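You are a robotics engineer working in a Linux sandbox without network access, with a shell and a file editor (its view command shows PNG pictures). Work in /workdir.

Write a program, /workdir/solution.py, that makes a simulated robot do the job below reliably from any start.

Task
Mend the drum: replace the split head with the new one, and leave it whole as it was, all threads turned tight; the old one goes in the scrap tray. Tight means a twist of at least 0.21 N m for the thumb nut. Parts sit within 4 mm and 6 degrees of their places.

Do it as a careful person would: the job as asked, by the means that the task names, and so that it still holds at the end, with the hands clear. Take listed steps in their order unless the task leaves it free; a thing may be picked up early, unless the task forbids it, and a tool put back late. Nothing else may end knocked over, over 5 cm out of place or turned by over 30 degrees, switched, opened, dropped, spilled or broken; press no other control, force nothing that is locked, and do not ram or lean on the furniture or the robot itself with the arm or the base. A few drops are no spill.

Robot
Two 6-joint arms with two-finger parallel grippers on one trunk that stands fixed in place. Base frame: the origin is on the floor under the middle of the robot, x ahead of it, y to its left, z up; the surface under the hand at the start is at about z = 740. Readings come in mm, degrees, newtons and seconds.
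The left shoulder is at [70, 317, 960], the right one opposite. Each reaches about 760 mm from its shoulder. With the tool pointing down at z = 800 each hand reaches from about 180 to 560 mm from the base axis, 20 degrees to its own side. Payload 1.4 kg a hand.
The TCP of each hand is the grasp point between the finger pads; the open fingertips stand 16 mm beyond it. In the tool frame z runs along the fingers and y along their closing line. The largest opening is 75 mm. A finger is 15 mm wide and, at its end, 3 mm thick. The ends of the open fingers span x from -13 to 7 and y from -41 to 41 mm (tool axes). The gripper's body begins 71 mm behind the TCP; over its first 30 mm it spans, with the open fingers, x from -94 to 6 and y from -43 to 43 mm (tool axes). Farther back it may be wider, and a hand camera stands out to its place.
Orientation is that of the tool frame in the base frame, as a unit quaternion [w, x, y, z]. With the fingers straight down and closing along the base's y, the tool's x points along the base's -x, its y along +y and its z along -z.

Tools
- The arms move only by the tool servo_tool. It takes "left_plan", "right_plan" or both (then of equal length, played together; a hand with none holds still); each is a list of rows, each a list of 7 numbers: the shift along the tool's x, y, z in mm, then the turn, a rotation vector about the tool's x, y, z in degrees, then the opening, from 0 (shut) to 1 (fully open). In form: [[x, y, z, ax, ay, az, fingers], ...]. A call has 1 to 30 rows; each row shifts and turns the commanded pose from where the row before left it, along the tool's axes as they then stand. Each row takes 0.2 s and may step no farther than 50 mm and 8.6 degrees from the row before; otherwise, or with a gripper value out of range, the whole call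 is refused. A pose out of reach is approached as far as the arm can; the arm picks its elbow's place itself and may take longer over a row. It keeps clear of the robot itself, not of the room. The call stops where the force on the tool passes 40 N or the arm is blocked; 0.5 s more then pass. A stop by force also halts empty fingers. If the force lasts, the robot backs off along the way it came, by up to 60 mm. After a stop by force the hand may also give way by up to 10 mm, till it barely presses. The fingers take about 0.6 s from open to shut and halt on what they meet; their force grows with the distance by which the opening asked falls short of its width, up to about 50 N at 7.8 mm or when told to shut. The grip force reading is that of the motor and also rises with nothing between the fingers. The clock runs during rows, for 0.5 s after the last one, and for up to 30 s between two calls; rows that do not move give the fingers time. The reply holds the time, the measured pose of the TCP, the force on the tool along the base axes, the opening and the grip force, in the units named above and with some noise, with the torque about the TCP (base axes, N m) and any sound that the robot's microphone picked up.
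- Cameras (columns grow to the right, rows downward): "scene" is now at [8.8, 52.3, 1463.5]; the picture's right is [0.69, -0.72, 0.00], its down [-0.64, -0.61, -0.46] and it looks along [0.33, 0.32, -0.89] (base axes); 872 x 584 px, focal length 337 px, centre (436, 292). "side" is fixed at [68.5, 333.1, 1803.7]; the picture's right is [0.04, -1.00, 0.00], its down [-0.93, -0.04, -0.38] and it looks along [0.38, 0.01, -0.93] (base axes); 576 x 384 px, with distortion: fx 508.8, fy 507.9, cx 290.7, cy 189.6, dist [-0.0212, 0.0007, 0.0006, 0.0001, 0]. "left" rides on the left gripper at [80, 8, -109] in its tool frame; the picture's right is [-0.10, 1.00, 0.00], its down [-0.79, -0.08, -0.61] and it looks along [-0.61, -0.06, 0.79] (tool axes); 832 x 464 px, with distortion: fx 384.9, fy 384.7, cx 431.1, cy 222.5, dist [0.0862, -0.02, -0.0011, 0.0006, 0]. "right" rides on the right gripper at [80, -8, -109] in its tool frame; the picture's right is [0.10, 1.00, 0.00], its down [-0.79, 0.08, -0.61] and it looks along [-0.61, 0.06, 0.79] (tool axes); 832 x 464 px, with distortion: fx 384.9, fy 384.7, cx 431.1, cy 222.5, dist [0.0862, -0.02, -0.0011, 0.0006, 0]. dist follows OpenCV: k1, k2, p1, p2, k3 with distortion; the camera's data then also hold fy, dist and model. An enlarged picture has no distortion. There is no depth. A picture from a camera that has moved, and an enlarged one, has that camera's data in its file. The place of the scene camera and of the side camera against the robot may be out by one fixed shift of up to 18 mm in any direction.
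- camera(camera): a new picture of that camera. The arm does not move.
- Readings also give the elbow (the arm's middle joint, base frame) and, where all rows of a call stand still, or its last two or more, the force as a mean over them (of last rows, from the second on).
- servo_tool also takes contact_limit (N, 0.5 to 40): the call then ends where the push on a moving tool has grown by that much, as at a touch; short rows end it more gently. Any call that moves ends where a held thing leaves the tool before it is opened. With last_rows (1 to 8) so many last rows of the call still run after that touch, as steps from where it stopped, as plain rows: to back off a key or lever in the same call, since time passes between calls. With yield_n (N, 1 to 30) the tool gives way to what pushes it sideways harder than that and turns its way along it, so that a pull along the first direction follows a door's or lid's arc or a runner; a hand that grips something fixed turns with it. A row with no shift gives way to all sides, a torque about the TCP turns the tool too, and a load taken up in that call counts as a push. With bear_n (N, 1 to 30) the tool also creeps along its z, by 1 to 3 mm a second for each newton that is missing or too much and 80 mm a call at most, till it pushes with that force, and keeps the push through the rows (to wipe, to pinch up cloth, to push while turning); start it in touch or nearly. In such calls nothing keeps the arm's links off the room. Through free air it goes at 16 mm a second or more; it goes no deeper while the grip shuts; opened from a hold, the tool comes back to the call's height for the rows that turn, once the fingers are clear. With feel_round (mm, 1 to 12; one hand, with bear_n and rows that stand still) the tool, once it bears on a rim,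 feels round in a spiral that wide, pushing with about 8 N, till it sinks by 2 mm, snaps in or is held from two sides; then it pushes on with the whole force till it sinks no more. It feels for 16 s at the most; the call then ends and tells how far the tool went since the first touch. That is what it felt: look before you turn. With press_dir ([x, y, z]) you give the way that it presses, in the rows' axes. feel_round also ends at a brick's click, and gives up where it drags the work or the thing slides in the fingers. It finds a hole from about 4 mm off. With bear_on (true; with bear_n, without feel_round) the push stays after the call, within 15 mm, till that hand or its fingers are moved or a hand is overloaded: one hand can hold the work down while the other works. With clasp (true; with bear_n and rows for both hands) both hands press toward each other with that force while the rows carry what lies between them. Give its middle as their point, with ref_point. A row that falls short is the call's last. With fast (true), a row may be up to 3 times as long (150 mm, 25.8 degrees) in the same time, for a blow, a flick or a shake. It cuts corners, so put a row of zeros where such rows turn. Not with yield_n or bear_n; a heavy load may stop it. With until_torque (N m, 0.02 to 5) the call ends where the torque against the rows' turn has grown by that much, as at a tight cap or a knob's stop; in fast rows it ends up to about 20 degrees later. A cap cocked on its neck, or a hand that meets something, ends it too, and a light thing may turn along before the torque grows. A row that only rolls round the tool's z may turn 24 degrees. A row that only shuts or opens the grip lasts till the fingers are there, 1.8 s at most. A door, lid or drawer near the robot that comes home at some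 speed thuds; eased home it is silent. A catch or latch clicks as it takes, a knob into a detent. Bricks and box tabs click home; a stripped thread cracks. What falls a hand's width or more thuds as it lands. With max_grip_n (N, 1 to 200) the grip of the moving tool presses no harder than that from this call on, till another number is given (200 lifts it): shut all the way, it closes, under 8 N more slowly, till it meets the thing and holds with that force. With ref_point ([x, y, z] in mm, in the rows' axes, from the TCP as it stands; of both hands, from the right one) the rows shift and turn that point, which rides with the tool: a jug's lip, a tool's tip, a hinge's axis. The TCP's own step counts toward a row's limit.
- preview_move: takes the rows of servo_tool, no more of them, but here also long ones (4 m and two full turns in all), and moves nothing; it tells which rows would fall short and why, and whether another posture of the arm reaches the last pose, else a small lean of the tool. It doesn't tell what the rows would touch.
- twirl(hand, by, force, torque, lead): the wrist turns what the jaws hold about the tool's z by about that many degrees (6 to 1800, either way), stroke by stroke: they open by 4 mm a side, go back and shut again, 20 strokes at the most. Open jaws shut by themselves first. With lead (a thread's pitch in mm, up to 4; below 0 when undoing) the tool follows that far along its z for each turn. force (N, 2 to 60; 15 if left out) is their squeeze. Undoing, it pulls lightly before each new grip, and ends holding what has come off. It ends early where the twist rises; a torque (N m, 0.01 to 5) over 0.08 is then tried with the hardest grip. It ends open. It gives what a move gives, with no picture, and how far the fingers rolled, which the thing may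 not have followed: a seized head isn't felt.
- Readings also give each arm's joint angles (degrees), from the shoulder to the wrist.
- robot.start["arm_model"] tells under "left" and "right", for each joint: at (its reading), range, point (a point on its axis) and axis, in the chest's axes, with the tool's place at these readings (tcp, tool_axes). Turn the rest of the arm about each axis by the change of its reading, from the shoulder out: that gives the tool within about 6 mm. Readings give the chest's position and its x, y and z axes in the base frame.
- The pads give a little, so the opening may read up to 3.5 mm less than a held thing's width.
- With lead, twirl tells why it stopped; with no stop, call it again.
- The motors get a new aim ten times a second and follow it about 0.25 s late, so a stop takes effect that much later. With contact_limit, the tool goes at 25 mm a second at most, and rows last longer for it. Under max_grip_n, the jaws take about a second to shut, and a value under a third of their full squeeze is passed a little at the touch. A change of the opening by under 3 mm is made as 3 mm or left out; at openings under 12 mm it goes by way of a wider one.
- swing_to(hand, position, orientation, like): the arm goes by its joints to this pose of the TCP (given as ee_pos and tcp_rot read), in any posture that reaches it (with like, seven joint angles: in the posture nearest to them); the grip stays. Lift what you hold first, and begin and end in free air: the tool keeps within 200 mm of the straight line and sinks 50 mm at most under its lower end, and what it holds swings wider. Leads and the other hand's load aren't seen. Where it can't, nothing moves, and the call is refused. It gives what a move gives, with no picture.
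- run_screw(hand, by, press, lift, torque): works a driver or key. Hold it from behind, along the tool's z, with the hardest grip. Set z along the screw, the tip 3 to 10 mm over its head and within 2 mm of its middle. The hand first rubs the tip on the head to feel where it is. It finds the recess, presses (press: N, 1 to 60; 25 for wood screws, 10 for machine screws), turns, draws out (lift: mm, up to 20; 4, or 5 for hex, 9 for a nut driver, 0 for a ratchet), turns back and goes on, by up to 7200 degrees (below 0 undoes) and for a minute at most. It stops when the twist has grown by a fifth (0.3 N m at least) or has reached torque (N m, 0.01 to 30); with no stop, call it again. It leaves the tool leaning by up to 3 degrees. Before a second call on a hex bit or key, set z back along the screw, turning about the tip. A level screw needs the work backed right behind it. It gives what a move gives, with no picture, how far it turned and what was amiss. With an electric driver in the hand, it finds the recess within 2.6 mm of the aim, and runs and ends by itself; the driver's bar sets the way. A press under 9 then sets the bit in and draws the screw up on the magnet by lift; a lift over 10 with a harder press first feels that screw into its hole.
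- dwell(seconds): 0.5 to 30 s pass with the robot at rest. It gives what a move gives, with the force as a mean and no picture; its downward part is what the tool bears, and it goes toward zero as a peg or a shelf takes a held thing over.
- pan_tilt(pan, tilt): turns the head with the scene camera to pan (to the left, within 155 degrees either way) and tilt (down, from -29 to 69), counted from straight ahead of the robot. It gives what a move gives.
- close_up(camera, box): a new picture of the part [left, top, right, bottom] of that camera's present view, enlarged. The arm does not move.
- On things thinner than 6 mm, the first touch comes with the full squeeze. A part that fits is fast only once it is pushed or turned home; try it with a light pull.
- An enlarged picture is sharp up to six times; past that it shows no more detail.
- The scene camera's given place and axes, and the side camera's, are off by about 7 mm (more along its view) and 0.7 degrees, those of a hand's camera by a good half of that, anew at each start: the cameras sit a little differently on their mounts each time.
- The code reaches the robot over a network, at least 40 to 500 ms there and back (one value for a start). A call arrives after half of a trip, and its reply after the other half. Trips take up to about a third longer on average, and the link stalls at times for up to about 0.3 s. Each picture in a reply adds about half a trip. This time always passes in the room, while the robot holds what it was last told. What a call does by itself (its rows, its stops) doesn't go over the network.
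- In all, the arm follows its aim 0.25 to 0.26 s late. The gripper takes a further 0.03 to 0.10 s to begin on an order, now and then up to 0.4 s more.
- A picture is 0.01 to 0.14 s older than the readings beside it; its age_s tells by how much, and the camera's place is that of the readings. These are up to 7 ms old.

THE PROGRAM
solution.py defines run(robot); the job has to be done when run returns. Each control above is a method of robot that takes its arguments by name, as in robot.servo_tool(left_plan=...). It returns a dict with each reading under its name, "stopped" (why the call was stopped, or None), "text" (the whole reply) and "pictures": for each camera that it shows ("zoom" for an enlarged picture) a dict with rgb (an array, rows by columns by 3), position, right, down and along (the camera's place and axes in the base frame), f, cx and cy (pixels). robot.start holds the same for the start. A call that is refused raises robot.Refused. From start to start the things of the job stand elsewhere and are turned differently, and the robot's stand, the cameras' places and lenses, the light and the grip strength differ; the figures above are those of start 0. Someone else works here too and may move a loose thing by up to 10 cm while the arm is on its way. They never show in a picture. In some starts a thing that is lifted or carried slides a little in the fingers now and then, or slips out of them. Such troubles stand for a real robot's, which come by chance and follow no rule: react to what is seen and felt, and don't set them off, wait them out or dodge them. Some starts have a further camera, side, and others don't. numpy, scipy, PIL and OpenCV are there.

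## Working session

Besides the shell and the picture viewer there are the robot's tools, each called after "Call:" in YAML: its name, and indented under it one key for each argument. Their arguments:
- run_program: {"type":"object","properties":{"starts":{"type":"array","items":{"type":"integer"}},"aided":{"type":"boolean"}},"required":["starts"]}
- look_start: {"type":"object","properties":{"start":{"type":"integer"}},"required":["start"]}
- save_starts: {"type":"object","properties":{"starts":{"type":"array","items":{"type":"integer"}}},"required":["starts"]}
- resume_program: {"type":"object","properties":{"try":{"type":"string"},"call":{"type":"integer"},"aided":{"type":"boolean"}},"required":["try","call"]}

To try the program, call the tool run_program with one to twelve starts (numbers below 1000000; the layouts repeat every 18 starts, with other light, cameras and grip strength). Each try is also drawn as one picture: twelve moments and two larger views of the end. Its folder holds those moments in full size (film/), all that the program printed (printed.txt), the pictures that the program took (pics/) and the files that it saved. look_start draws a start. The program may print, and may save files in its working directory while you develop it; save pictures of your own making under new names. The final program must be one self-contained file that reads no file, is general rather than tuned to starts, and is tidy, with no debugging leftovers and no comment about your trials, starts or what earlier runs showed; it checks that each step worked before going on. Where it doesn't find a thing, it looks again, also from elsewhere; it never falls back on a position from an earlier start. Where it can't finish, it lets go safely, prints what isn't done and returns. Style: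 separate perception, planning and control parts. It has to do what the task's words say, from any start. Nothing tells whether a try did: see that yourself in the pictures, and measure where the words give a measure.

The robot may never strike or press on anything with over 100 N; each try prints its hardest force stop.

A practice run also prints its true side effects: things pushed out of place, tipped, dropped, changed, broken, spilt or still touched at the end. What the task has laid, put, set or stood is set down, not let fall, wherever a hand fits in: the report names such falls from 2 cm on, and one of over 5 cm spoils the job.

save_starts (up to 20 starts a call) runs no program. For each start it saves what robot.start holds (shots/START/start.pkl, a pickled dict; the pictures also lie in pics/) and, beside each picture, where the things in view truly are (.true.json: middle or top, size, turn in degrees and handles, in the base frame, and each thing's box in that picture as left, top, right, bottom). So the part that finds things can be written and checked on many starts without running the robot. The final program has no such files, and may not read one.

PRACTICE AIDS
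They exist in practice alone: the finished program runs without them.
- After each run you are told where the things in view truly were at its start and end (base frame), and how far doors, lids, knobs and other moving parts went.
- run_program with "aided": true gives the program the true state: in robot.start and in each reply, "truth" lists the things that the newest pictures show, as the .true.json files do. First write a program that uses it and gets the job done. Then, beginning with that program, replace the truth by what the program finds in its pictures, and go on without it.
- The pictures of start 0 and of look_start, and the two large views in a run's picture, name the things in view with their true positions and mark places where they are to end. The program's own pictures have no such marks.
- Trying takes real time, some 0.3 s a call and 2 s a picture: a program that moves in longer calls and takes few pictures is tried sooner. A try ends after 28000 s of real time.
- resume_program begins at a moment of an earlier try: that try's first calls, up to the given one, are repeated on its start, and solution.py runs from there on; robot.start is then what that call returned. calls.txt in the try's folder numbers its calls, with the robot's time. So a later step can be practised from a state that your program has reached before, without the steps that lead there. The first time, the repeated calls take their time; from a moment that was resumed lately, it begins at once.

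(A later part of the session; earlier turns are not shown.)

```bash
cd /workdir && cat src/60_eyes.py src/65_crew.py
```

```text
# ======================================================================================
# Perception in action: the cameras keep the world up to date
# ======================================================================================

class Eyes:
    """Takes pictures with the scene camera or a hand's camera, the viewer, and measures things in them."""

    DOUBTS = ((0.4, 0.2, 0.2), (6, 5, 0.27), (40, 15, 0.3))     # a thing's move in mm and degrees; support needed
    LOOSE = np.array([1.5, 1.5, 0.3, 0.2, 0.2, 0.7])            # play of the head and the hoop on the shell
    SLIP = {NUT: ((3, 0.5, 2, 0.7, 4, 0.1), PINCH), HOOP: ((3, 0.5, 2, 2, 3, 1.5), PINCH),
            HEAD: ((3, 1.5, 3, 4, 0.1, 2), TIPS)}               # how a held part may shift, and about which point

    def __init__(self, world, scene, arms):
        self.world, self.estimator, self.scene, self.arms = world, world.estimator, scene, arms

    def view(self, viewer, centre=None, radius=0.0):
        """A picture without the robot's own parts, enlarged round a ball if one is given."""
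        box = None
        if centre is not None:
            if viewer is self.scene:
                viewer.face(centre)
            box = viewer.lens.box_round(apply(inv(self.estimator.camera(viewer)), centre), radius)
        pic = viewer.picture(box)
        for arm in self.arms if viewer is self.scene else ():
            centres, radii = arm.reach.bulk(arm.q)
            pic.block_balls(apply(inv(self.estimator.camera(viewer)), centres), radii)
        return pic

    def view_of(self, viewer, name, margin=25.0):
        shape = SHAPES[name]
        if viewer is not self.scene and (shape is not NUT or margin > 50):
            return self.view(viewer)
        centre = self.world.place(name, self.world.standing.get(name, 0) + shape.height / 2)[:3, 3]
        return self.view(viewer, centre, shape.radius + margin)

    def _in_the_way(self, viewer, name):
        """(shape, pose in the camera's frame) of what may hide a thing."""
        back, world = inv(self.estimator.camera(viewer)), self.world
        others = [(SHAPES[arm.load], back @ arm.tool @ arm.load_pose) for arm in self.arms if arm.load not in (None, name)]
        return others + [(drum_shape(world.fitted), back @ world.place("drum"))] * (name != "drum")

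    def _hide_other_knobs(self, viewer, pic, name):
        back = inv(self.estimator.camera(viewer))
        knobs = [foot + (height - 7) * UP for other, foot, radius, height in self.world.cylinders()
                 if radius == KNOB_RADIUS and other != name]
        pic.block_balls(apply(back, np.reshape(knobs, (-1, 3))), np.full(len(knobs), KNOB_RADIUS + 4))

    def _measure(self, viewer, pic, name, shape, noise, doubts):
        """Fit a thing, allowing for ever larger moves until it is found well, and take the result in."""
        estimator, level = self.estimator, self.world.standing.get(name, 0.0)
        others, before = self._in_the_way(viewer, name), estimator.P
        best, after = None, before
        for mm, degrees, least in doubts:
            estimator.P = before.copy()
            estimator.doubt(name, mm, degrees)
            fit = locate(pic, shape, *estimator.expect(viewer, name, level, noise), others)
            seen(self, viewer, name, pic, shape, fit, others, mm, level, noise)  #DBG
            if fit.holds(least) and (best is None or fit.merit > 1.15 * best.merit):
                best, after = fit, estimator.P
            if best and best.support > 0.36:
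                break
        estimator.P = after
        if best:
            estimator.observe(viewer, name, level, noise, best)
        return best is not None

    def look(self, viewer, name, pic=None, doubts=DOUBTS):
        """Measure where a thing stands; returns whether it was seen."""
        pic, world = pic or self.view_of(viewer, name), self.world
        if name != "drum":
            if SHAPES[name] is NUT:
                self._hide_other_knobs(viewer, pic, name)
            return self._measure(viewer, pic, name, SHAPES[name], viewer.NOISE, doubts)
        before = world.astray()
        if not self._measure(viewer, pic, name, drum_shape(world.fitted), viewer.NOISE + self.LOOSE, doubts):
            return False
        self._measure(viewer, pic, name, drum_shape(world.fitted, muted=(HEAD, HOOP)), viewer.NOISE, ((0, 0, 0.3),))
        if not world.touched and flat_distance(before[:3, 3], world.astray()[:3, 3]) > 20:
            self.estimator.mark("home", "drum")
        world.touched = False
        return True

    def confirm(self, arm, name):
        """Measure a thing that the hand has come to; it must still be about where it was."""
        level = self.world.standing.get(name, 0.0)
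        before = inv(arm.tool) @ self.world.place(name, level)
        if not self.look(arm, name):
            raise Mishap(f"the {name} is not seen where it was")
        if flat_distance((arm.tool @ before)[:3, 3], self.world.place(name)[:3, 3]) > 20:
            raise Mishap(f"the {name} has moved")

    def check_load(self, arm, pic=None):
        """Measure how the held part sits between the fingers; it must still be there."""
        shape, (sigma, pivot) = SHAPES[arm.load], self.SLIP[SHAPES[arm.load]]
        if arm.width < arm.opening + 1:
            raise Mishap(f"the {arm.load} is not between the fingers")
        if pic is None:
            pic = self.view(arm, apply(arm.tool @ arm.load_pose, 20 * UP), 35) if shape is NUT else self.view(arm)
        centred = Group([(shape, shift(*-pivot) @ arm.load_pose)])
        fit = locate_held(pic, centred, inv(arm.mount) @ shift(*pivot), sigma)
        held(self, arm, pic, centred, fit, pivot)  #DBG
        if fit.holds(0.33):
            arm.hold(arm.load, arm.mount @ fit.T @ shift(*-pivot) @ arm.load_pose)

    def sight(self, arm):
        """Measure the held part against the drum in one picture from the scene camera; returns whether it could."""
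        pic = self.view(self.scene, self.world.place("drum", 75)[:3, 3], 135)
        self.look(self.scene, "drum", pic, self.DOUBTS[:2])
        camera = self.estimator.camera(self.scene)
        guess, others = inv(camera) @ arm.tool @ arm.load_pose, self._in_the_way(self.scene, arm.load)
        fit = locate_held(pic, SHAPES[arm.load], guess, (4, 4, 2, 2, 2, 2), others)
        sighted(self, arm, pic, guess, fit, others)  #DBG
        if fit.holds(0.3):
            arm.hold(arm.load, inv(arm.tool) @ camera @ fit.T)
        return fit.holds(0.3)

    def rod_tip(self, arm, i):
        """Where the tip of a rod is, from a picture that also shows the nut which the hand holds over it."""
        tip = self.world.rod(i, ROD_TOP)
        pic = self.view(arm, tip + 28 * UP, 42)
        self.check_load(arm, pic)
        guess, others = inv(arm.camera) @ shift(*tip), [(NUT, inv(arm.mount) @ arm.load_pose)]
        fit = locate(pic, ROD_TIP, guess, np.diag(np.square([2, 2, 0.3, 1.5, 1.5, 0.1])), others)
        note('   tip', Logged.count, 'sup %.2f n %d' % (fit.support, fit.count), (arm.camera @ fit.T)[:3, 3] - tip)  #DBG
        overlay('t', pic, ROD_TIP, fit.T, others)  #DBG
        return (arm.camera @ fit.T)[:3, 3] if fit.holds(0.5) else tip

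    def fitted_pose(self, viewer, name):
        """The pose in the drum's frame of a part that should sit on the drum; None if it is not seen there."""
        world = self.world
        pic = self.view_of(viewer, "drum")
        self.look(viewer, "drum", pic)
        drum = inv(self.estimator.camera(viewer)) @ world.place("drum")
        others = [(drum_shape({other: T for other, T in world.fitted.items() if other != name}), drum)]
        fit = locate_held(pic, SHAPES[name], drum @ world.fitted.get(name, SEATS[name]), (5, 5, 4, 3, 3, 1.5), others)
        note(' fitted', name, Logged.count, 'sup %.2f n %d' % (fit.support, fit.count), untwist(inv(drum @ SEATS[name]) @ fit.T))  #DBG
        overlay('f', pic, SHAPES[name], fit.T, others)  #DBG
        return inv(drum) @ fit.T if fit.holds(0.3) else None


# ======================================================================================
# Control: both arms together
# ======================================================================================

class Crew:
    """Both arms and the cameras. One arm works at a time while the other is parked at its side."""

    def __init__(self, robot):
        self.robot, self.world = robot, World()
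        self.arms = {side: Arm(robot, side, self.world) for side in ("left", "right")}
        self.scene = SceneCamera(robot)
        self.eyes = Eyes(self.world, self.scene, list(self.arms.values()))
        self.arm, self.calibrated = None, set()

    @property
    def load(self):
        return self.arm and self.arm.load

    @property
    def reaches(self):
        """Of the arms that may take the next step: only the working one as long as it holds something."""
        return [self.arm.reach] if self.load else [arm.reach for arm in self.arms.values()]

    @property
    def eye(self):
        """Where the scene camera is when it faces the drum."""
        return apply(turn(z=heading(self.world.place("drum")[:3, 3]) - self.scene.first[0]), self.scene.lens.pose[:3, 3])

    def park(self, arm):
        goal = PARKED * [1 if arm.name == "left" else -1, 1, 1, 1, 1, 1]
        if np.abs(arm.aim - goal).max() > 3:
            if "drum" not in self.world.estimator.slots:
                arm.travel(np.r_[arm.aim[0], goal[1:]], rest=0)
            arm.travel(goal, rest=0)
        points = np.array([arm.kin.base, *arm.kin.frames(arm.q)[0], arm.tool[:3, 3]])
        balls = np.vstack([np.linspace(a, b, 4) for a, b in zip(points[1:3], points[2:4])] + [points[[0, 4, 5]]])
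        for other in self.arms.values():
            if other is not arm:
                other.reach.other_arm = np.column_stack([balls, np.full(len(balls), 65)])

    def take_arm(self, side):
        """Make one arm the working one."""
        self.park(self.arms["right" if side == "left" else "left"])
        self.arm = self.arms[side]
        if side not in self.calibrated:
            self.calibrate(self.arm)
        return self.arm

    def overview(self, pan, tilt):
        """A picture of the table from above; pan counts from the way in which the head first looked."""
        self.scene.turn_to(self.scene.first[0] + pan, tilt)
        pic = self.scene.picture()
        box = glare_box(pic)
        return self.scene.picture(box) if box else pic

    def overviews(self):
        """Pictures of the table from one place after another, with the arms out of the way."""
        for arm in self.arms.values():
            self.park(arm)
        yield self.overview(0, 60)
        if "side" in self.robot.start["pictures"]:
            yield head_picture(self.robot.camera(camera="side")["pictures"]["side"])
        for pan, tilt in ((25, 52), (-25, 52), (55, 45), (-55, 45)):
            yield self.overview(pan, tilt)

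    def survey(self):
        """Find the drum, the new head, the tray, the leaflet and the table's top."""
        world = self.world
        for pic in self.overviews():
            drum = find_drum(pic, pic.pose)
            if drum is None:
                continue
            colours = Colours(pic, pic.pose, drum)
            head, tray = find_new_head(pic, pic.pose, colours, drum), find_tray(pic, pic.pose, colours)
            if head is not None and tray is not None:
                break
        else:
            raise Mishap("the drum, the new head and the tray are not all seen")
        round_things = [(drum, 118, 105), (head, 100, 47)]
        table, leaflet = map_table(pic, pic.pose, colours, round_things)
        bounds = table_outline(table)
        for pan in (35, -35):
            pic = self.overview(pan, 58)
            table |= bounds & map_table(pic, pic.pose, Colours(pic, pic.pose, drum), round_things)[0]
        world.table, world.leaflet, world.surveyed = distance_from(~table), distance_from(leaflet), drum[:3, 3]
        world.estimator.put("drum", drum, (20, 20, 2))
        world.estimator.put("tray", tray, (20, 20, 2))
        world.stand("new head", head, NEW_HEAD_LEVEL, (20, 20, 2))
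        for mark in ("survey", "home"):
            world.estimator.mark(mark, "drum")
        for name in ("new head", "tray", "drum"):
            self.eyes.look(self.scene, name)

    def calibrate(self, arm):
        """Learn where the camera sits against the fingers, and the arm's errors from views round the drum."""
        views, fingers_seen = 0, False
        for turned, lean, distance in ((0, 10, 320), (50, 20, 260), (90, 0, 260), (0, 40, 250), (-50, 20, 260), (-90, 0, 260)):
            q = plan_view(arm.reach, arm.mount, self.world.place("drum", 80)[:3, 3], turned, distance, lean)
            if q is None:
                continue
            arm.travel(q, Arm.FULL_WIDTH)
            if not fingers_seen:
                fit = locate(arm.picture(masked=False), Fingers(arm.width), inv(arm.given_mounts[0]),
                             np.diag(np.square([4, 4, 4, 0.3, 0.3, 0.3])))
                note('fingers', fit.support, untwist(inv(arm.given_mounts[0]) @ inv(fit.T)))  #DBG
                fingers_seen = fit.holds(0.5)
                arm.mount = inv(fit.T) if fingers_seen else arm.mount
            views += fingers_seen and self.eyes.look(arm, "drum")
        if views < 3:
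            raise Mishap(f"the {arm.name} hand's camera does not find the drum")
        self.calibrated.add(arm.name)
        note('errors', self.world.estimator.x[self.world.estimator.slots[arm.name]][:18], 'drum', self.world.place("drum")[:2, 3])  #DBG

    def find(self, name):
        """Look for a thing with the scene camera, near its last place and then widely, and then with a hand's camera
        from several sides; returns whether it was seen."""
        eyes, arm = self.eyes, self.arm
        if any(eyes.look(self.scene, name, eyes.view_of(self.scene, name, margin)) for margin in (25, 130)):
            return True
        for turned in (0, 60, -60) if arm and not arm.load else ():
            q = plan_view(arm.reach, arm.mount, self.world.place(name, 30)[:3, 3], turned, 320)
            if q is not None:
                arm.travel(q, Arm.FULL_WIDTH)
                if eyes.look(arm, name, eyes.view(arm)):
                    return True
        return False

    def fitted_pose(self, name):
        """The pose in the drum's frame of a part on the drum, seen with the hands clear; None if it is not there."""
        self.park(self.arm)
        T = self.eyes.fitted_pose(self.scene, name)
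        q = plan_view(self.arm.reach, self.arm.mount, self.world.place("drum", 80)[:3, 3], 0, 300, 30)
        if T is None and q is not None:
            self.arm.travel(q, Arm.FULL_WIDTH)
            T = self.eyes.fitted_pose(self.arm, name)
        return T

    def find_lost(self, name):
        """Find a part that has left the fingers: back on the drum, or lying below the place where it was held."""
        world, T = self.world, self.world.lost[name]
        if flat_distance(T[:3, 3], (world.place("drum") @ SEATS[name])[:3, 3]) < 40 and self.fitted_pose(name) is not None:
            world.fitted[name] = shift(z=THREAD * (name in NUTS)) @ SEATS[name]
        else:
            world.stand(name, T, world.ground(T[:3, 3]), (8, 8, 5))
            if not self.find(name):
                raise Unfinished(f"the {name} left the fingers and was not found where it can be taken again")
        del world.lost[name]

    def recover(self):
        """Back away from whatever went wrong and look at everything again."""
        arm, world = self.arm, self.world
        world.touch()
        arm.relax()
        if arm.load and arm.width < arm.opening + 1:
            world.lost[arm.load] = arm.tool @ arm.load_pose
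            arm.unload()
        arm.back_off()
        if not arm.load:
            self.park(arm)
        for name in ("drum", "tray", *world.standing):
            if not isinstance(SHAPES[name], Block):
                self.find(name)
        for name in list(world.lost):
            self.find_lost(name)

    def put_aside(self):
        """Set whatever the working hand holds down on a free part of the table."""
        arm, shape = self.arm, SHAPES[self.load]
        rim = apply(arm.tool @ arm.load_pose, shape.rim)
        low = np.r_[rim[:, :2].mean(0), rim[:, 2].min()]

        def grips(place):
            return [upright(*place, yaw) @ shift(*-low) @ arm.tool for yaw in range(0, 360, 20)]
        for _, T in itertools.islice(spots(arm.reach, free_places(self.world, shape.radius, 50, low), grips, 50), 1):
            arm.travel(arm.joints(shift(z=25) @ T))
            arm.lower(T)
            arm.relax()
            self.world.stand(arm.load, arm.tool @ arm.load_pose)
            arm.unload()
```

```bash
cd /workdir && cat src/70_nuts.py src/75_hoop.py
```

```text
# ======================================================================================
# The job: thumb nuts
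# ======================================================================================

class NutWork:
    """Turns the thumb nut of one rod in strokes about its own axis, and carries it to the table and back."""

    FIRM = 24.0         # opening asked of fingers that hold the knob
    HOVER = 13.0        # rise of the hand at which the fingers pass over the knob
    SNUG = 0.25         # N m at which a nut is taken to have met its seat

    def __init__(self, crew, i):
        self.world, self.eyes, self.i, self.name = crew.world, crew.eyes, i, NUTS[i]
        leans = {}
        if crew.load:
            leans["leans"] = [np.degrees(np.arctan2(-crew.arm.load_pose[0, 2], -crew.arm.load_pose[2, 2]))]
        self.strokes = plan_strokes(self.world, crew.reaches, i, **leans)
        if self.strokes is None:
            raise Mishap(f"the {self.name} is out of reach")
        self.arm = crew.take_arm(self.strokes.side)
        self.strokes = plan_strokes(self.world, [self.arm.reach], i, **leans) or self.strokes
        self.azimuth, self.bias = self.strokes.middle, {}
        note('NUT', i, self.strokes.side, self.strokes.lean, round(self.strokes.lo), round(self.strokes.hi), 't', self.arm.reply['t'])  #DBG

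    @property
    def undone(self):
        """Turns by which the nut stands over its seat."""
        return self.world.fitted[self.name][2, 3] - NUT_SEAT

    def grip_pose(self, azimuth, rise=0.0):
        return nut_grip(self.world.rod(self.i, NUT_SEAT + self.undone + rise), azimuth, self.strokes.lean)

    def arc(self, azimuth, step, offset=np.zeros(3), rise=0.0, drift=np.zeros(3)):
        """Read joint values that carry the hand round the nut, and by a drift, and then rest."""
        shares = np.r_[gentle_shares(int(abs(azimuth - self.azimuth) / step) + 2), 1]
        poses = [shift(*(s * drift)) @ self.grip_pose(self.azimuth + s * (azimuth - self.azimuth), rise) @ shift(*offset)
                 for s in shares]
        return list(self.arm.joints(np.array(poses)))

    def approach(self, first, last):
        """Come over the nut and look at it from both ends of a stroke that will run from first to last."""
        self.arm.travel(self.arm.joints(self.grip_pose(last, self.HOVER + 10)), NUT_CLEAR)
        self.azimuth = last
        self.eyes.confirm(self.arm, "drum")
        self.swing((first + last) / 2)
        self.regrip(first)

    def swing(self, azimuth):
        """Open, go round over the knob, and look."""
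        lift = self.arm.line(self.grip_pose(self.azimuth, self.HOVER))
        self.arm.play(lift + lift[-1:] + self.arc(azimuth, 24, rise=self.HOVER), NUT_CLEAR, fast=True)
        self.azimuth = azimuth
        if not self.eyes.look(self.arm, "drum"):
            raise Mishap("the drum is not seen under the hand")

    def regrip(self, azimuth):
        """Bring the open fingers round the knob where the next stroke begins."""
        self.swing(azimuth)
        bias = self.bias.get(azimuth, np.zeros(3))
        self.arm.glide(self.grip_pose(azimuth) @ shift(*bias), step=7)
        miss = self.arm.miss(self.grip_pose(azimuth))
        note('   regrip miss', miss, 'bias', bias)  #DBG
        if np.linalg.norm(miss) > 8:
            raise Mishap(f"the fingers did not get round the {self.name}")
        self.bias[azimuth] = np.clip(bias - 0.5 * miss, -4, 4)

    def homing(self, degrees):
        """A drift of the hand that draws a drum which has crept back toward its place."""
        astray = self.world.rod(self.i, drum="home") - self.world.rod(self.i)
        distance = np.linalg.norm(astray) + 1e-9
        return astray / distance * np.clip(0.5 * (distance - 5), 0, 9) * min(abs(degrees) / 90, 1)

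    def stroke(self, azimuth, step=24.0, press=0.0, **options):
        """Close on the knob and turn it to an azimuth; returns whether a torque that was asked for ended that."""
        arm, start, asked = self.arm, self.arm.tool, azimuth - self.azimuth
        offset = np.clip(arm.miss(self.grip_pose(self.azimuth)), -3, 3) * [1, 0, 1]
        path = self.arc(azimuth, step, offset, drift=self.homing(asked) + (asked / 360 - press) * UP)
        try:
            twisted = arm.play(path, self.FIRM, fast=step > 8.5, **options)
        finally:
            turned = asked / 2 + wrap(heading(arm.tool[:, 1]) - heading(start[:, 1]) - asked / 2)
            self.azimuth += turned
            self.world.fitted[self.name] = rod_pose(self.i, NUT_SEAT + max(self.undone + turned / 360, 0))
            self.world.touch()
        note('   stroke %.1f -> %.2f' % (turned, self.undone), twisted or '', 'homing', self.homing(asked)[:2], 'end miss', arm.miss(self.grip_pose(self.azimuth) @ shift(*offset)), 'w', arm.width, 'Mz', arm.torque[2], 'F', arm.force)  #DBG
        if arm.width < self.FIRM + 2:
            raise Mishap(f"the {self.name} is not between the fingers")
        return twisted

    def drum_yaw(self):
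        """How far the drum stands turned from its place; it is looked at again if it has been touched."""
        if self.world.touched and not any(self.eyes.look(viewer, "drum") for viewer in (self.eyes.scene, self.arm)):
            raise Mishap("the drum is not seen")
        return heading(self.world.astray()[:, 0])

    # --- off

    def loosen(self):
        """Undo the first bit slowly, and see that the drum does not turn along."""
        before = self.drum_yaw()
        self.stroke(self.azimuth + 25, step=4)
        along = self.drum_yaw() - before
        if along > 10:
            self.stroke(self.azimuth - along, step=4)
            raise Mishap(f"the drum turns along with the {self.name}")

    def take_off(self):
        arm, strokes = self.arm, self.strokes
        self.approach(strokes.lo, strokes.hi)
        if self.undone < 0.1:
            self.loosen()
        while self.undone < THREAD + 3:
            if self.azimuth > strokes.hi - 20:
                self.regrip(strokes.lo)
            self.stroke(min(strokes.hi, self.azimuth + max(360 * (THREAD + 0.35 - self.undone), 60)))
            if self.undone > THREAD + 0.3 and self.lift_off():
                return
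        raise Mishap(f"the {self.name} does not come off")

    def lift_off(self):
        """Draw an undone nut off its rod; returns False if it still holds."""
        arm, world, counted = self.arm, self.world, self.world.fitted[self.name]
        world.fitted[self.name] = rod_pose(self.i, NUT_SEAT + THREAD)
        self.regrip(self.strokes.middle - 15)
        self.stroke(self.strokes.middle + 15, step=8)
        start = arm.tool
        arm.glide(shift(z=11) @ start, step=3)
        note('   lift', arm.tool[:3, 3] - start[:3, 3], arm.force)  #DBG
        if arm.tool[2, 3] - start[2, 3] < 5:
            arm.glide(start, step=3)
            world.fitted[self.name] = counted
            return False
        arm.hold(self.name, inv(start) @ world.place("drum") @ world.fitted[self.name])
        world.remove(self.name)
        arm.glide(shift(z=30) @ start, step=8, free=True)
        self.eyes.check_load(arm)
        self.eyes.look(arm, "drum")
        return True

    def carry_pose(self, foot, azimuth):
        """The tool pose that has the held nut upright with its foot at a point."""
        R = tool_turn(azimuth, self.strokes.lean)
        R = turn(*np.degrees(np.cross((R @ self.arm.load_pose)[:3, 2], UP))) @ R
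        return shift(*(foot - apply(R, self.arm.load_pose[:3, 3]))) @ R

    def set_down(self, keep_out):
        """Stand the held nut on the table, outside the given balls."""
        arm, world = self.arm, self.world

        def grips(place):
            return [self.carry_pose(place, heading(place - arm.kin.base) + aside) for aside in ASIDE]
        places = free_places(world, KNOB_RADIUS + 10, NUT_HEIGHT, world.rod(self.i), keep_out)
        place, T = next(spots(arm.reach, places, grips, 60), (None, None))
        if place is None:
            raise Mishap(f"there is no place for the {self.name}")
        note('  spot', place)  #DBG
        arm.travel(arm.joints(shift(z=20) @ T))
        self.eyes.check_load(arm)
        if not arm.lower(self.carry_pose(place, heading(T[:, 1]) - 90)):
            raise Mishap(f"the {self.name} did not meet the table")
        arm.relax()
        world.stand(self.name, arm.tool @ arm.load_pose, sigma=(2, 2, 1))
        arm.unload()
        arm.grip(33)
        arm.glide(shift(z=30) @ arm.tool, step=10, opening=55)
        self.eyes.confirm(arm, self.name)

    # --- on

    def pick_up(self):
        arm, world, lean = self.arm, self.world, self.strokes.lean
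        azimuth = plan_pick(world, arm.reach, self.name, lean)
        if azimuth is None:
            raise Mishap(f"the {self.name} is out of reach")
        level = world.standing[self.name]
        arm.travel(arm.joints(nut_grip(world.place(self.name, level + 30)[:3, 3], azimuth, lean)), 55)
        self.eyes.confirm(arm, self.name)
        T = nut_grip(world.place(self.name, level)[:3, 3], azimuth, lean)
        arm.glide(T, step=8, free=True)
        note('   pick miss', arm.miss(T))  #DBG
        if np.linalg.norm(arm.miss(T)) > 8:
            raise Mishap(f"the fingers did not get round the {self.name}")
        held = shift(y=arm.miss(T)[1]) @ inv(arm.tool) @ world.place(self.name, level)
        arm.grip(33)
        arm.hold(self.name, held)
        world.remove(self.name)
        arm.glide(shift(z=30) @ arm.tool, step=10, opening=self.FIRM, free=True)
        self.eyes.check_load(arm)

    def slip_on(self):
        """Lower the held nut over its rod."""
        arm, world, azimuth = self.arm, self.world, self.strokes.middle
        arm.travel(arm.joints(self.carry_pose(world.rod(self.i, ROD_TOP + 28), azimuth)))
        self.eyes.confirm(arm, "drum")
        lead = np.zeros(3)
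        for attempt in range(8):
            arm.glide(self.carry_pose(world.rod(self.i, ROD_TOP + 26) + lead, azimuth), step=6)
            self.eyes.look(arm, "drum")
            tip = self.eyes.rod_tip(arm, self.i)

            def miss():
                return apply(arm.tool, arm.load_pose[:3, 3]) - tip
            for _ in range(3):
                T = self.carry_pose(tip + lead, azimuth)
                arm.glide(shift(z=-5) @ T, step=4)
                landing = miss()
                if landing[2] > -2.5:
                    arm.wind(shift(z=-5) @ T, 0, 1.5 + 0.2 * attempt, 2)
                arm.glide(shift(z=-12) @ T, step=4)
                world.touch()
                note('INSERT', attempt, lead, 'landing', landing, 'miss', miss(), 'F', arm.force)  #DBG
                if miss()[2] < -4.5:
                    break
                lead = lead - landing * [0.7, 0.7, 0]
                arm.glide(shift(z=12) @ T, step=6)
            self.eyes.check_load(arm)
            if miss()[2] < -4.5 and np.hypot(*miss()[:2]) < 5:
                arm.relax()
                arm.unload()
                world.fitted[self.name], self.azimuth = rod_pose(self.i, NUT_SEAT + THREAD), azimuth
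                return
        raise Mishap(f"the {self.name} does not go over its rod")

    def run_down(self):
        """Spin the nut down to a little above its seat."""
        strokes = self.strokes
        if flat_distance(self.arm.tool[:3, 3], self.world.rod(self.i)) < 20:
            self.swing(strokes.lo)
            self.regrip(strokes.hi)
        else:
            self.approach(strokes.hi, strokes.lo)
        while self.undone > 1.05:
            if self.azimuth < strokes.lo + 20:
                self.regrip(strokes.hi)
            goal = max(strokes.lo, self.azimuth - 360 * (self.undone - 0.95))
            press = 2.5 if self.undone > THREAD - 1 else 1.0
            if self.stroke(goal, press=press, until_torque=self.SNUG) and self.draw_up():
                break
        self.swing(self.azimuth)

    def draw_up(self):
        """Turn a nut that has met its seat on in small steps, until it turns no more or the drum begins to turn
        with it; returns False if the twist was not that of the seat."""
        before, twists = self.drum_yaw(), []
        for _ in range(8):
            if self.azimuth < self.strokes.lo + 8:
                self.regrip(self.strokes.hi)
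            self.stroke(self.azimuth - 6, step=4)
            twists.append(self.arm.torque[2])
            note('   twist', twists[-1], tr(self))  #DBG
            if max(twists[-2:]) < 0.15 and len(twists) > 1:
                return False
            if twists[-1] > 0.45 or (twists[-1] > 0.15 and self.drum_yaw() < before - 1.5):
                break
        if max(twists) < self.SNUG:
            return False
        self.world.fitted[self.name] = SEATS[self.name]
        return True

    def tighten(self):
        strokes = self.strokes
        self.approach(strokes.hi, strokes.lo)
        for _ in range(int(360 * (THREAD + 2) / 50)):
            if self.azimuth < strokes.lo + 20:
                self.regrip(strokes.hi)
            before = self.drum_yaw()
            twisted = self.stroke(max(strokes.lo, self.azimuth - 55), step=6, press=1.0, until_torque=self.SNUG)
            if (twisted or self.drum_yaw() < before - 6) and self.draw_up():
                self.swing(self.azimuth)
                return
        raise Mishap(f"the {self.name} does not get tight")


# ======================================================================================
# The job: the hoop
# ======================================================================================

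class HoopWork:
    """Carries the hoop by a pinch on its wall."""

    def __init__(self, crew, side):
        self.crew, self.world, self.eyes = crew, crew.world, crew.eyes
        self.arm = crew.take_arm(side)

    def take(self, grip):
        """Pinch the hoop where it lies, on the drum or on the table, and lift it."""
        arm, world = self.arm, self.world
        name, level = ("drum", HOOP_SEAT) if "hoop" in world.fitted else ("hoop", world.standing["hoop"])
        arm.travel(arm.joints(shift(z=35) @ world.place(name, level) @ grip), HOOP_CLEAR)
        self.eyes.confirm(arm, name)
        hoop = world.place(name, level)
        arm.glide(hoop @ grip, step=6, free=True)
        miss = arm.miss(hoop @ grip)
        note('   hoop miss', miss)  #DBG
        if np.linalg.norm(miss) > 8:
            raise Mishap("the fingers did not get round the hoop's wall")
        arm.hold("hoop", shift(y=miss[1]) @ inv(arm.tool) @ hoop)
        world.remove("hoop")
        arm.glide(shift(z=38) @ arm.tool, step=4, opening=0, free=True)
        self.eyes.check_load(arm)
        if name == "drum":
            world.touch()

    def let_go(self):
        self.arm.relax()
        self.arm.unload()
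        self.arm.glide(shift(z=40) @ self.arm.tool, step=10, opening=HOOP_CLEAR)

    def set_down(self, spot):
        arm = self.arm
        arm.travel(arm.joints(shift(z=25) @ spot @ inv(arm.load_pose)))
        self.eyes.check_load(arm)
        if not arm.lower(spot @ inv(arm.load_pose)):
            raise Mishap("the hoop did not meet the table")
        self.world.stand("hoop", arm.tool @ arm.load_pose)
        self.let_go()
        self.eyes.confirm(arm, "hoop")

    def measure(self, quarter):
        """The held hoop's pose in the drum's frame, and where each of its holes is against the foot of its rod."""
        arm = self.arm
        if arm.width < 1 or not self.eyes.sight(arm):
            self.eyes.check_load(arm)
            self.eyes.look(arm, "drum")
        off = inv(self.world.place("drum") @ quarter) @ arm.tool @ arm.load_pose
        return off, np.array([(off @ rod_pose(i) - rod_pose(i))[:3, 3] for i in range(4)])

    def put_on(self, quarter):
        """Thread the four ears over the rods."""
        arm, world, lead = self.arm, self.world, np.eye(4)

        def goal(height):
            return world.place("drum", height) @ quarter @ lead @ inv(arm.load_pose)

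        self.eyes.look(self.eyes.scene, "drum")
        arm.travel(arm.joints(goal(ROD_TOP + 25)))
        self.eyes.check_load(arm)
        for attempt in range(12):
            self.measure(quarter)
            arm.glide(goal(ROD_TOP + 8), step=3)
            off, holes = self.measure(quarter)
            note('HOVER', attempt, holes.ravel())  #DBG
            if np.linalg.norm(holes[:, :2], axis=1).max() < 1.6 + 0.15 * attempt:
                arm.glide(goal(ROD_TOP - 3), step=2)
                arm.wind(goal(ROD_TOP - 3), ROD_TOP - HOOP_SEAT + 1, 1.5 + 0.1 * attempt, 2)
                world.touch()
                holes = self.measure(quarter)[1]
                note('DOWN', attempt, holes.ravel(), arm.force)  #DBG
                if holes[:, 2].max() < ROD_TOP - 8 and holes[:, 2].mean() < HOOP_SEAT + 5:
                    world.fitted["hoop"] = SEATS["hoop"]
                    self.let_go()
                    return
            lead = lead @ upright(-0.6 * off[0, 3], -0.6 * off[1, 3], 0, -0.6 * heading(off[:, 0]))
            arm.glide(goal(ROD_TOP + 25), step=6)
        raise Mishap("the hoop does not go over the rods")
```

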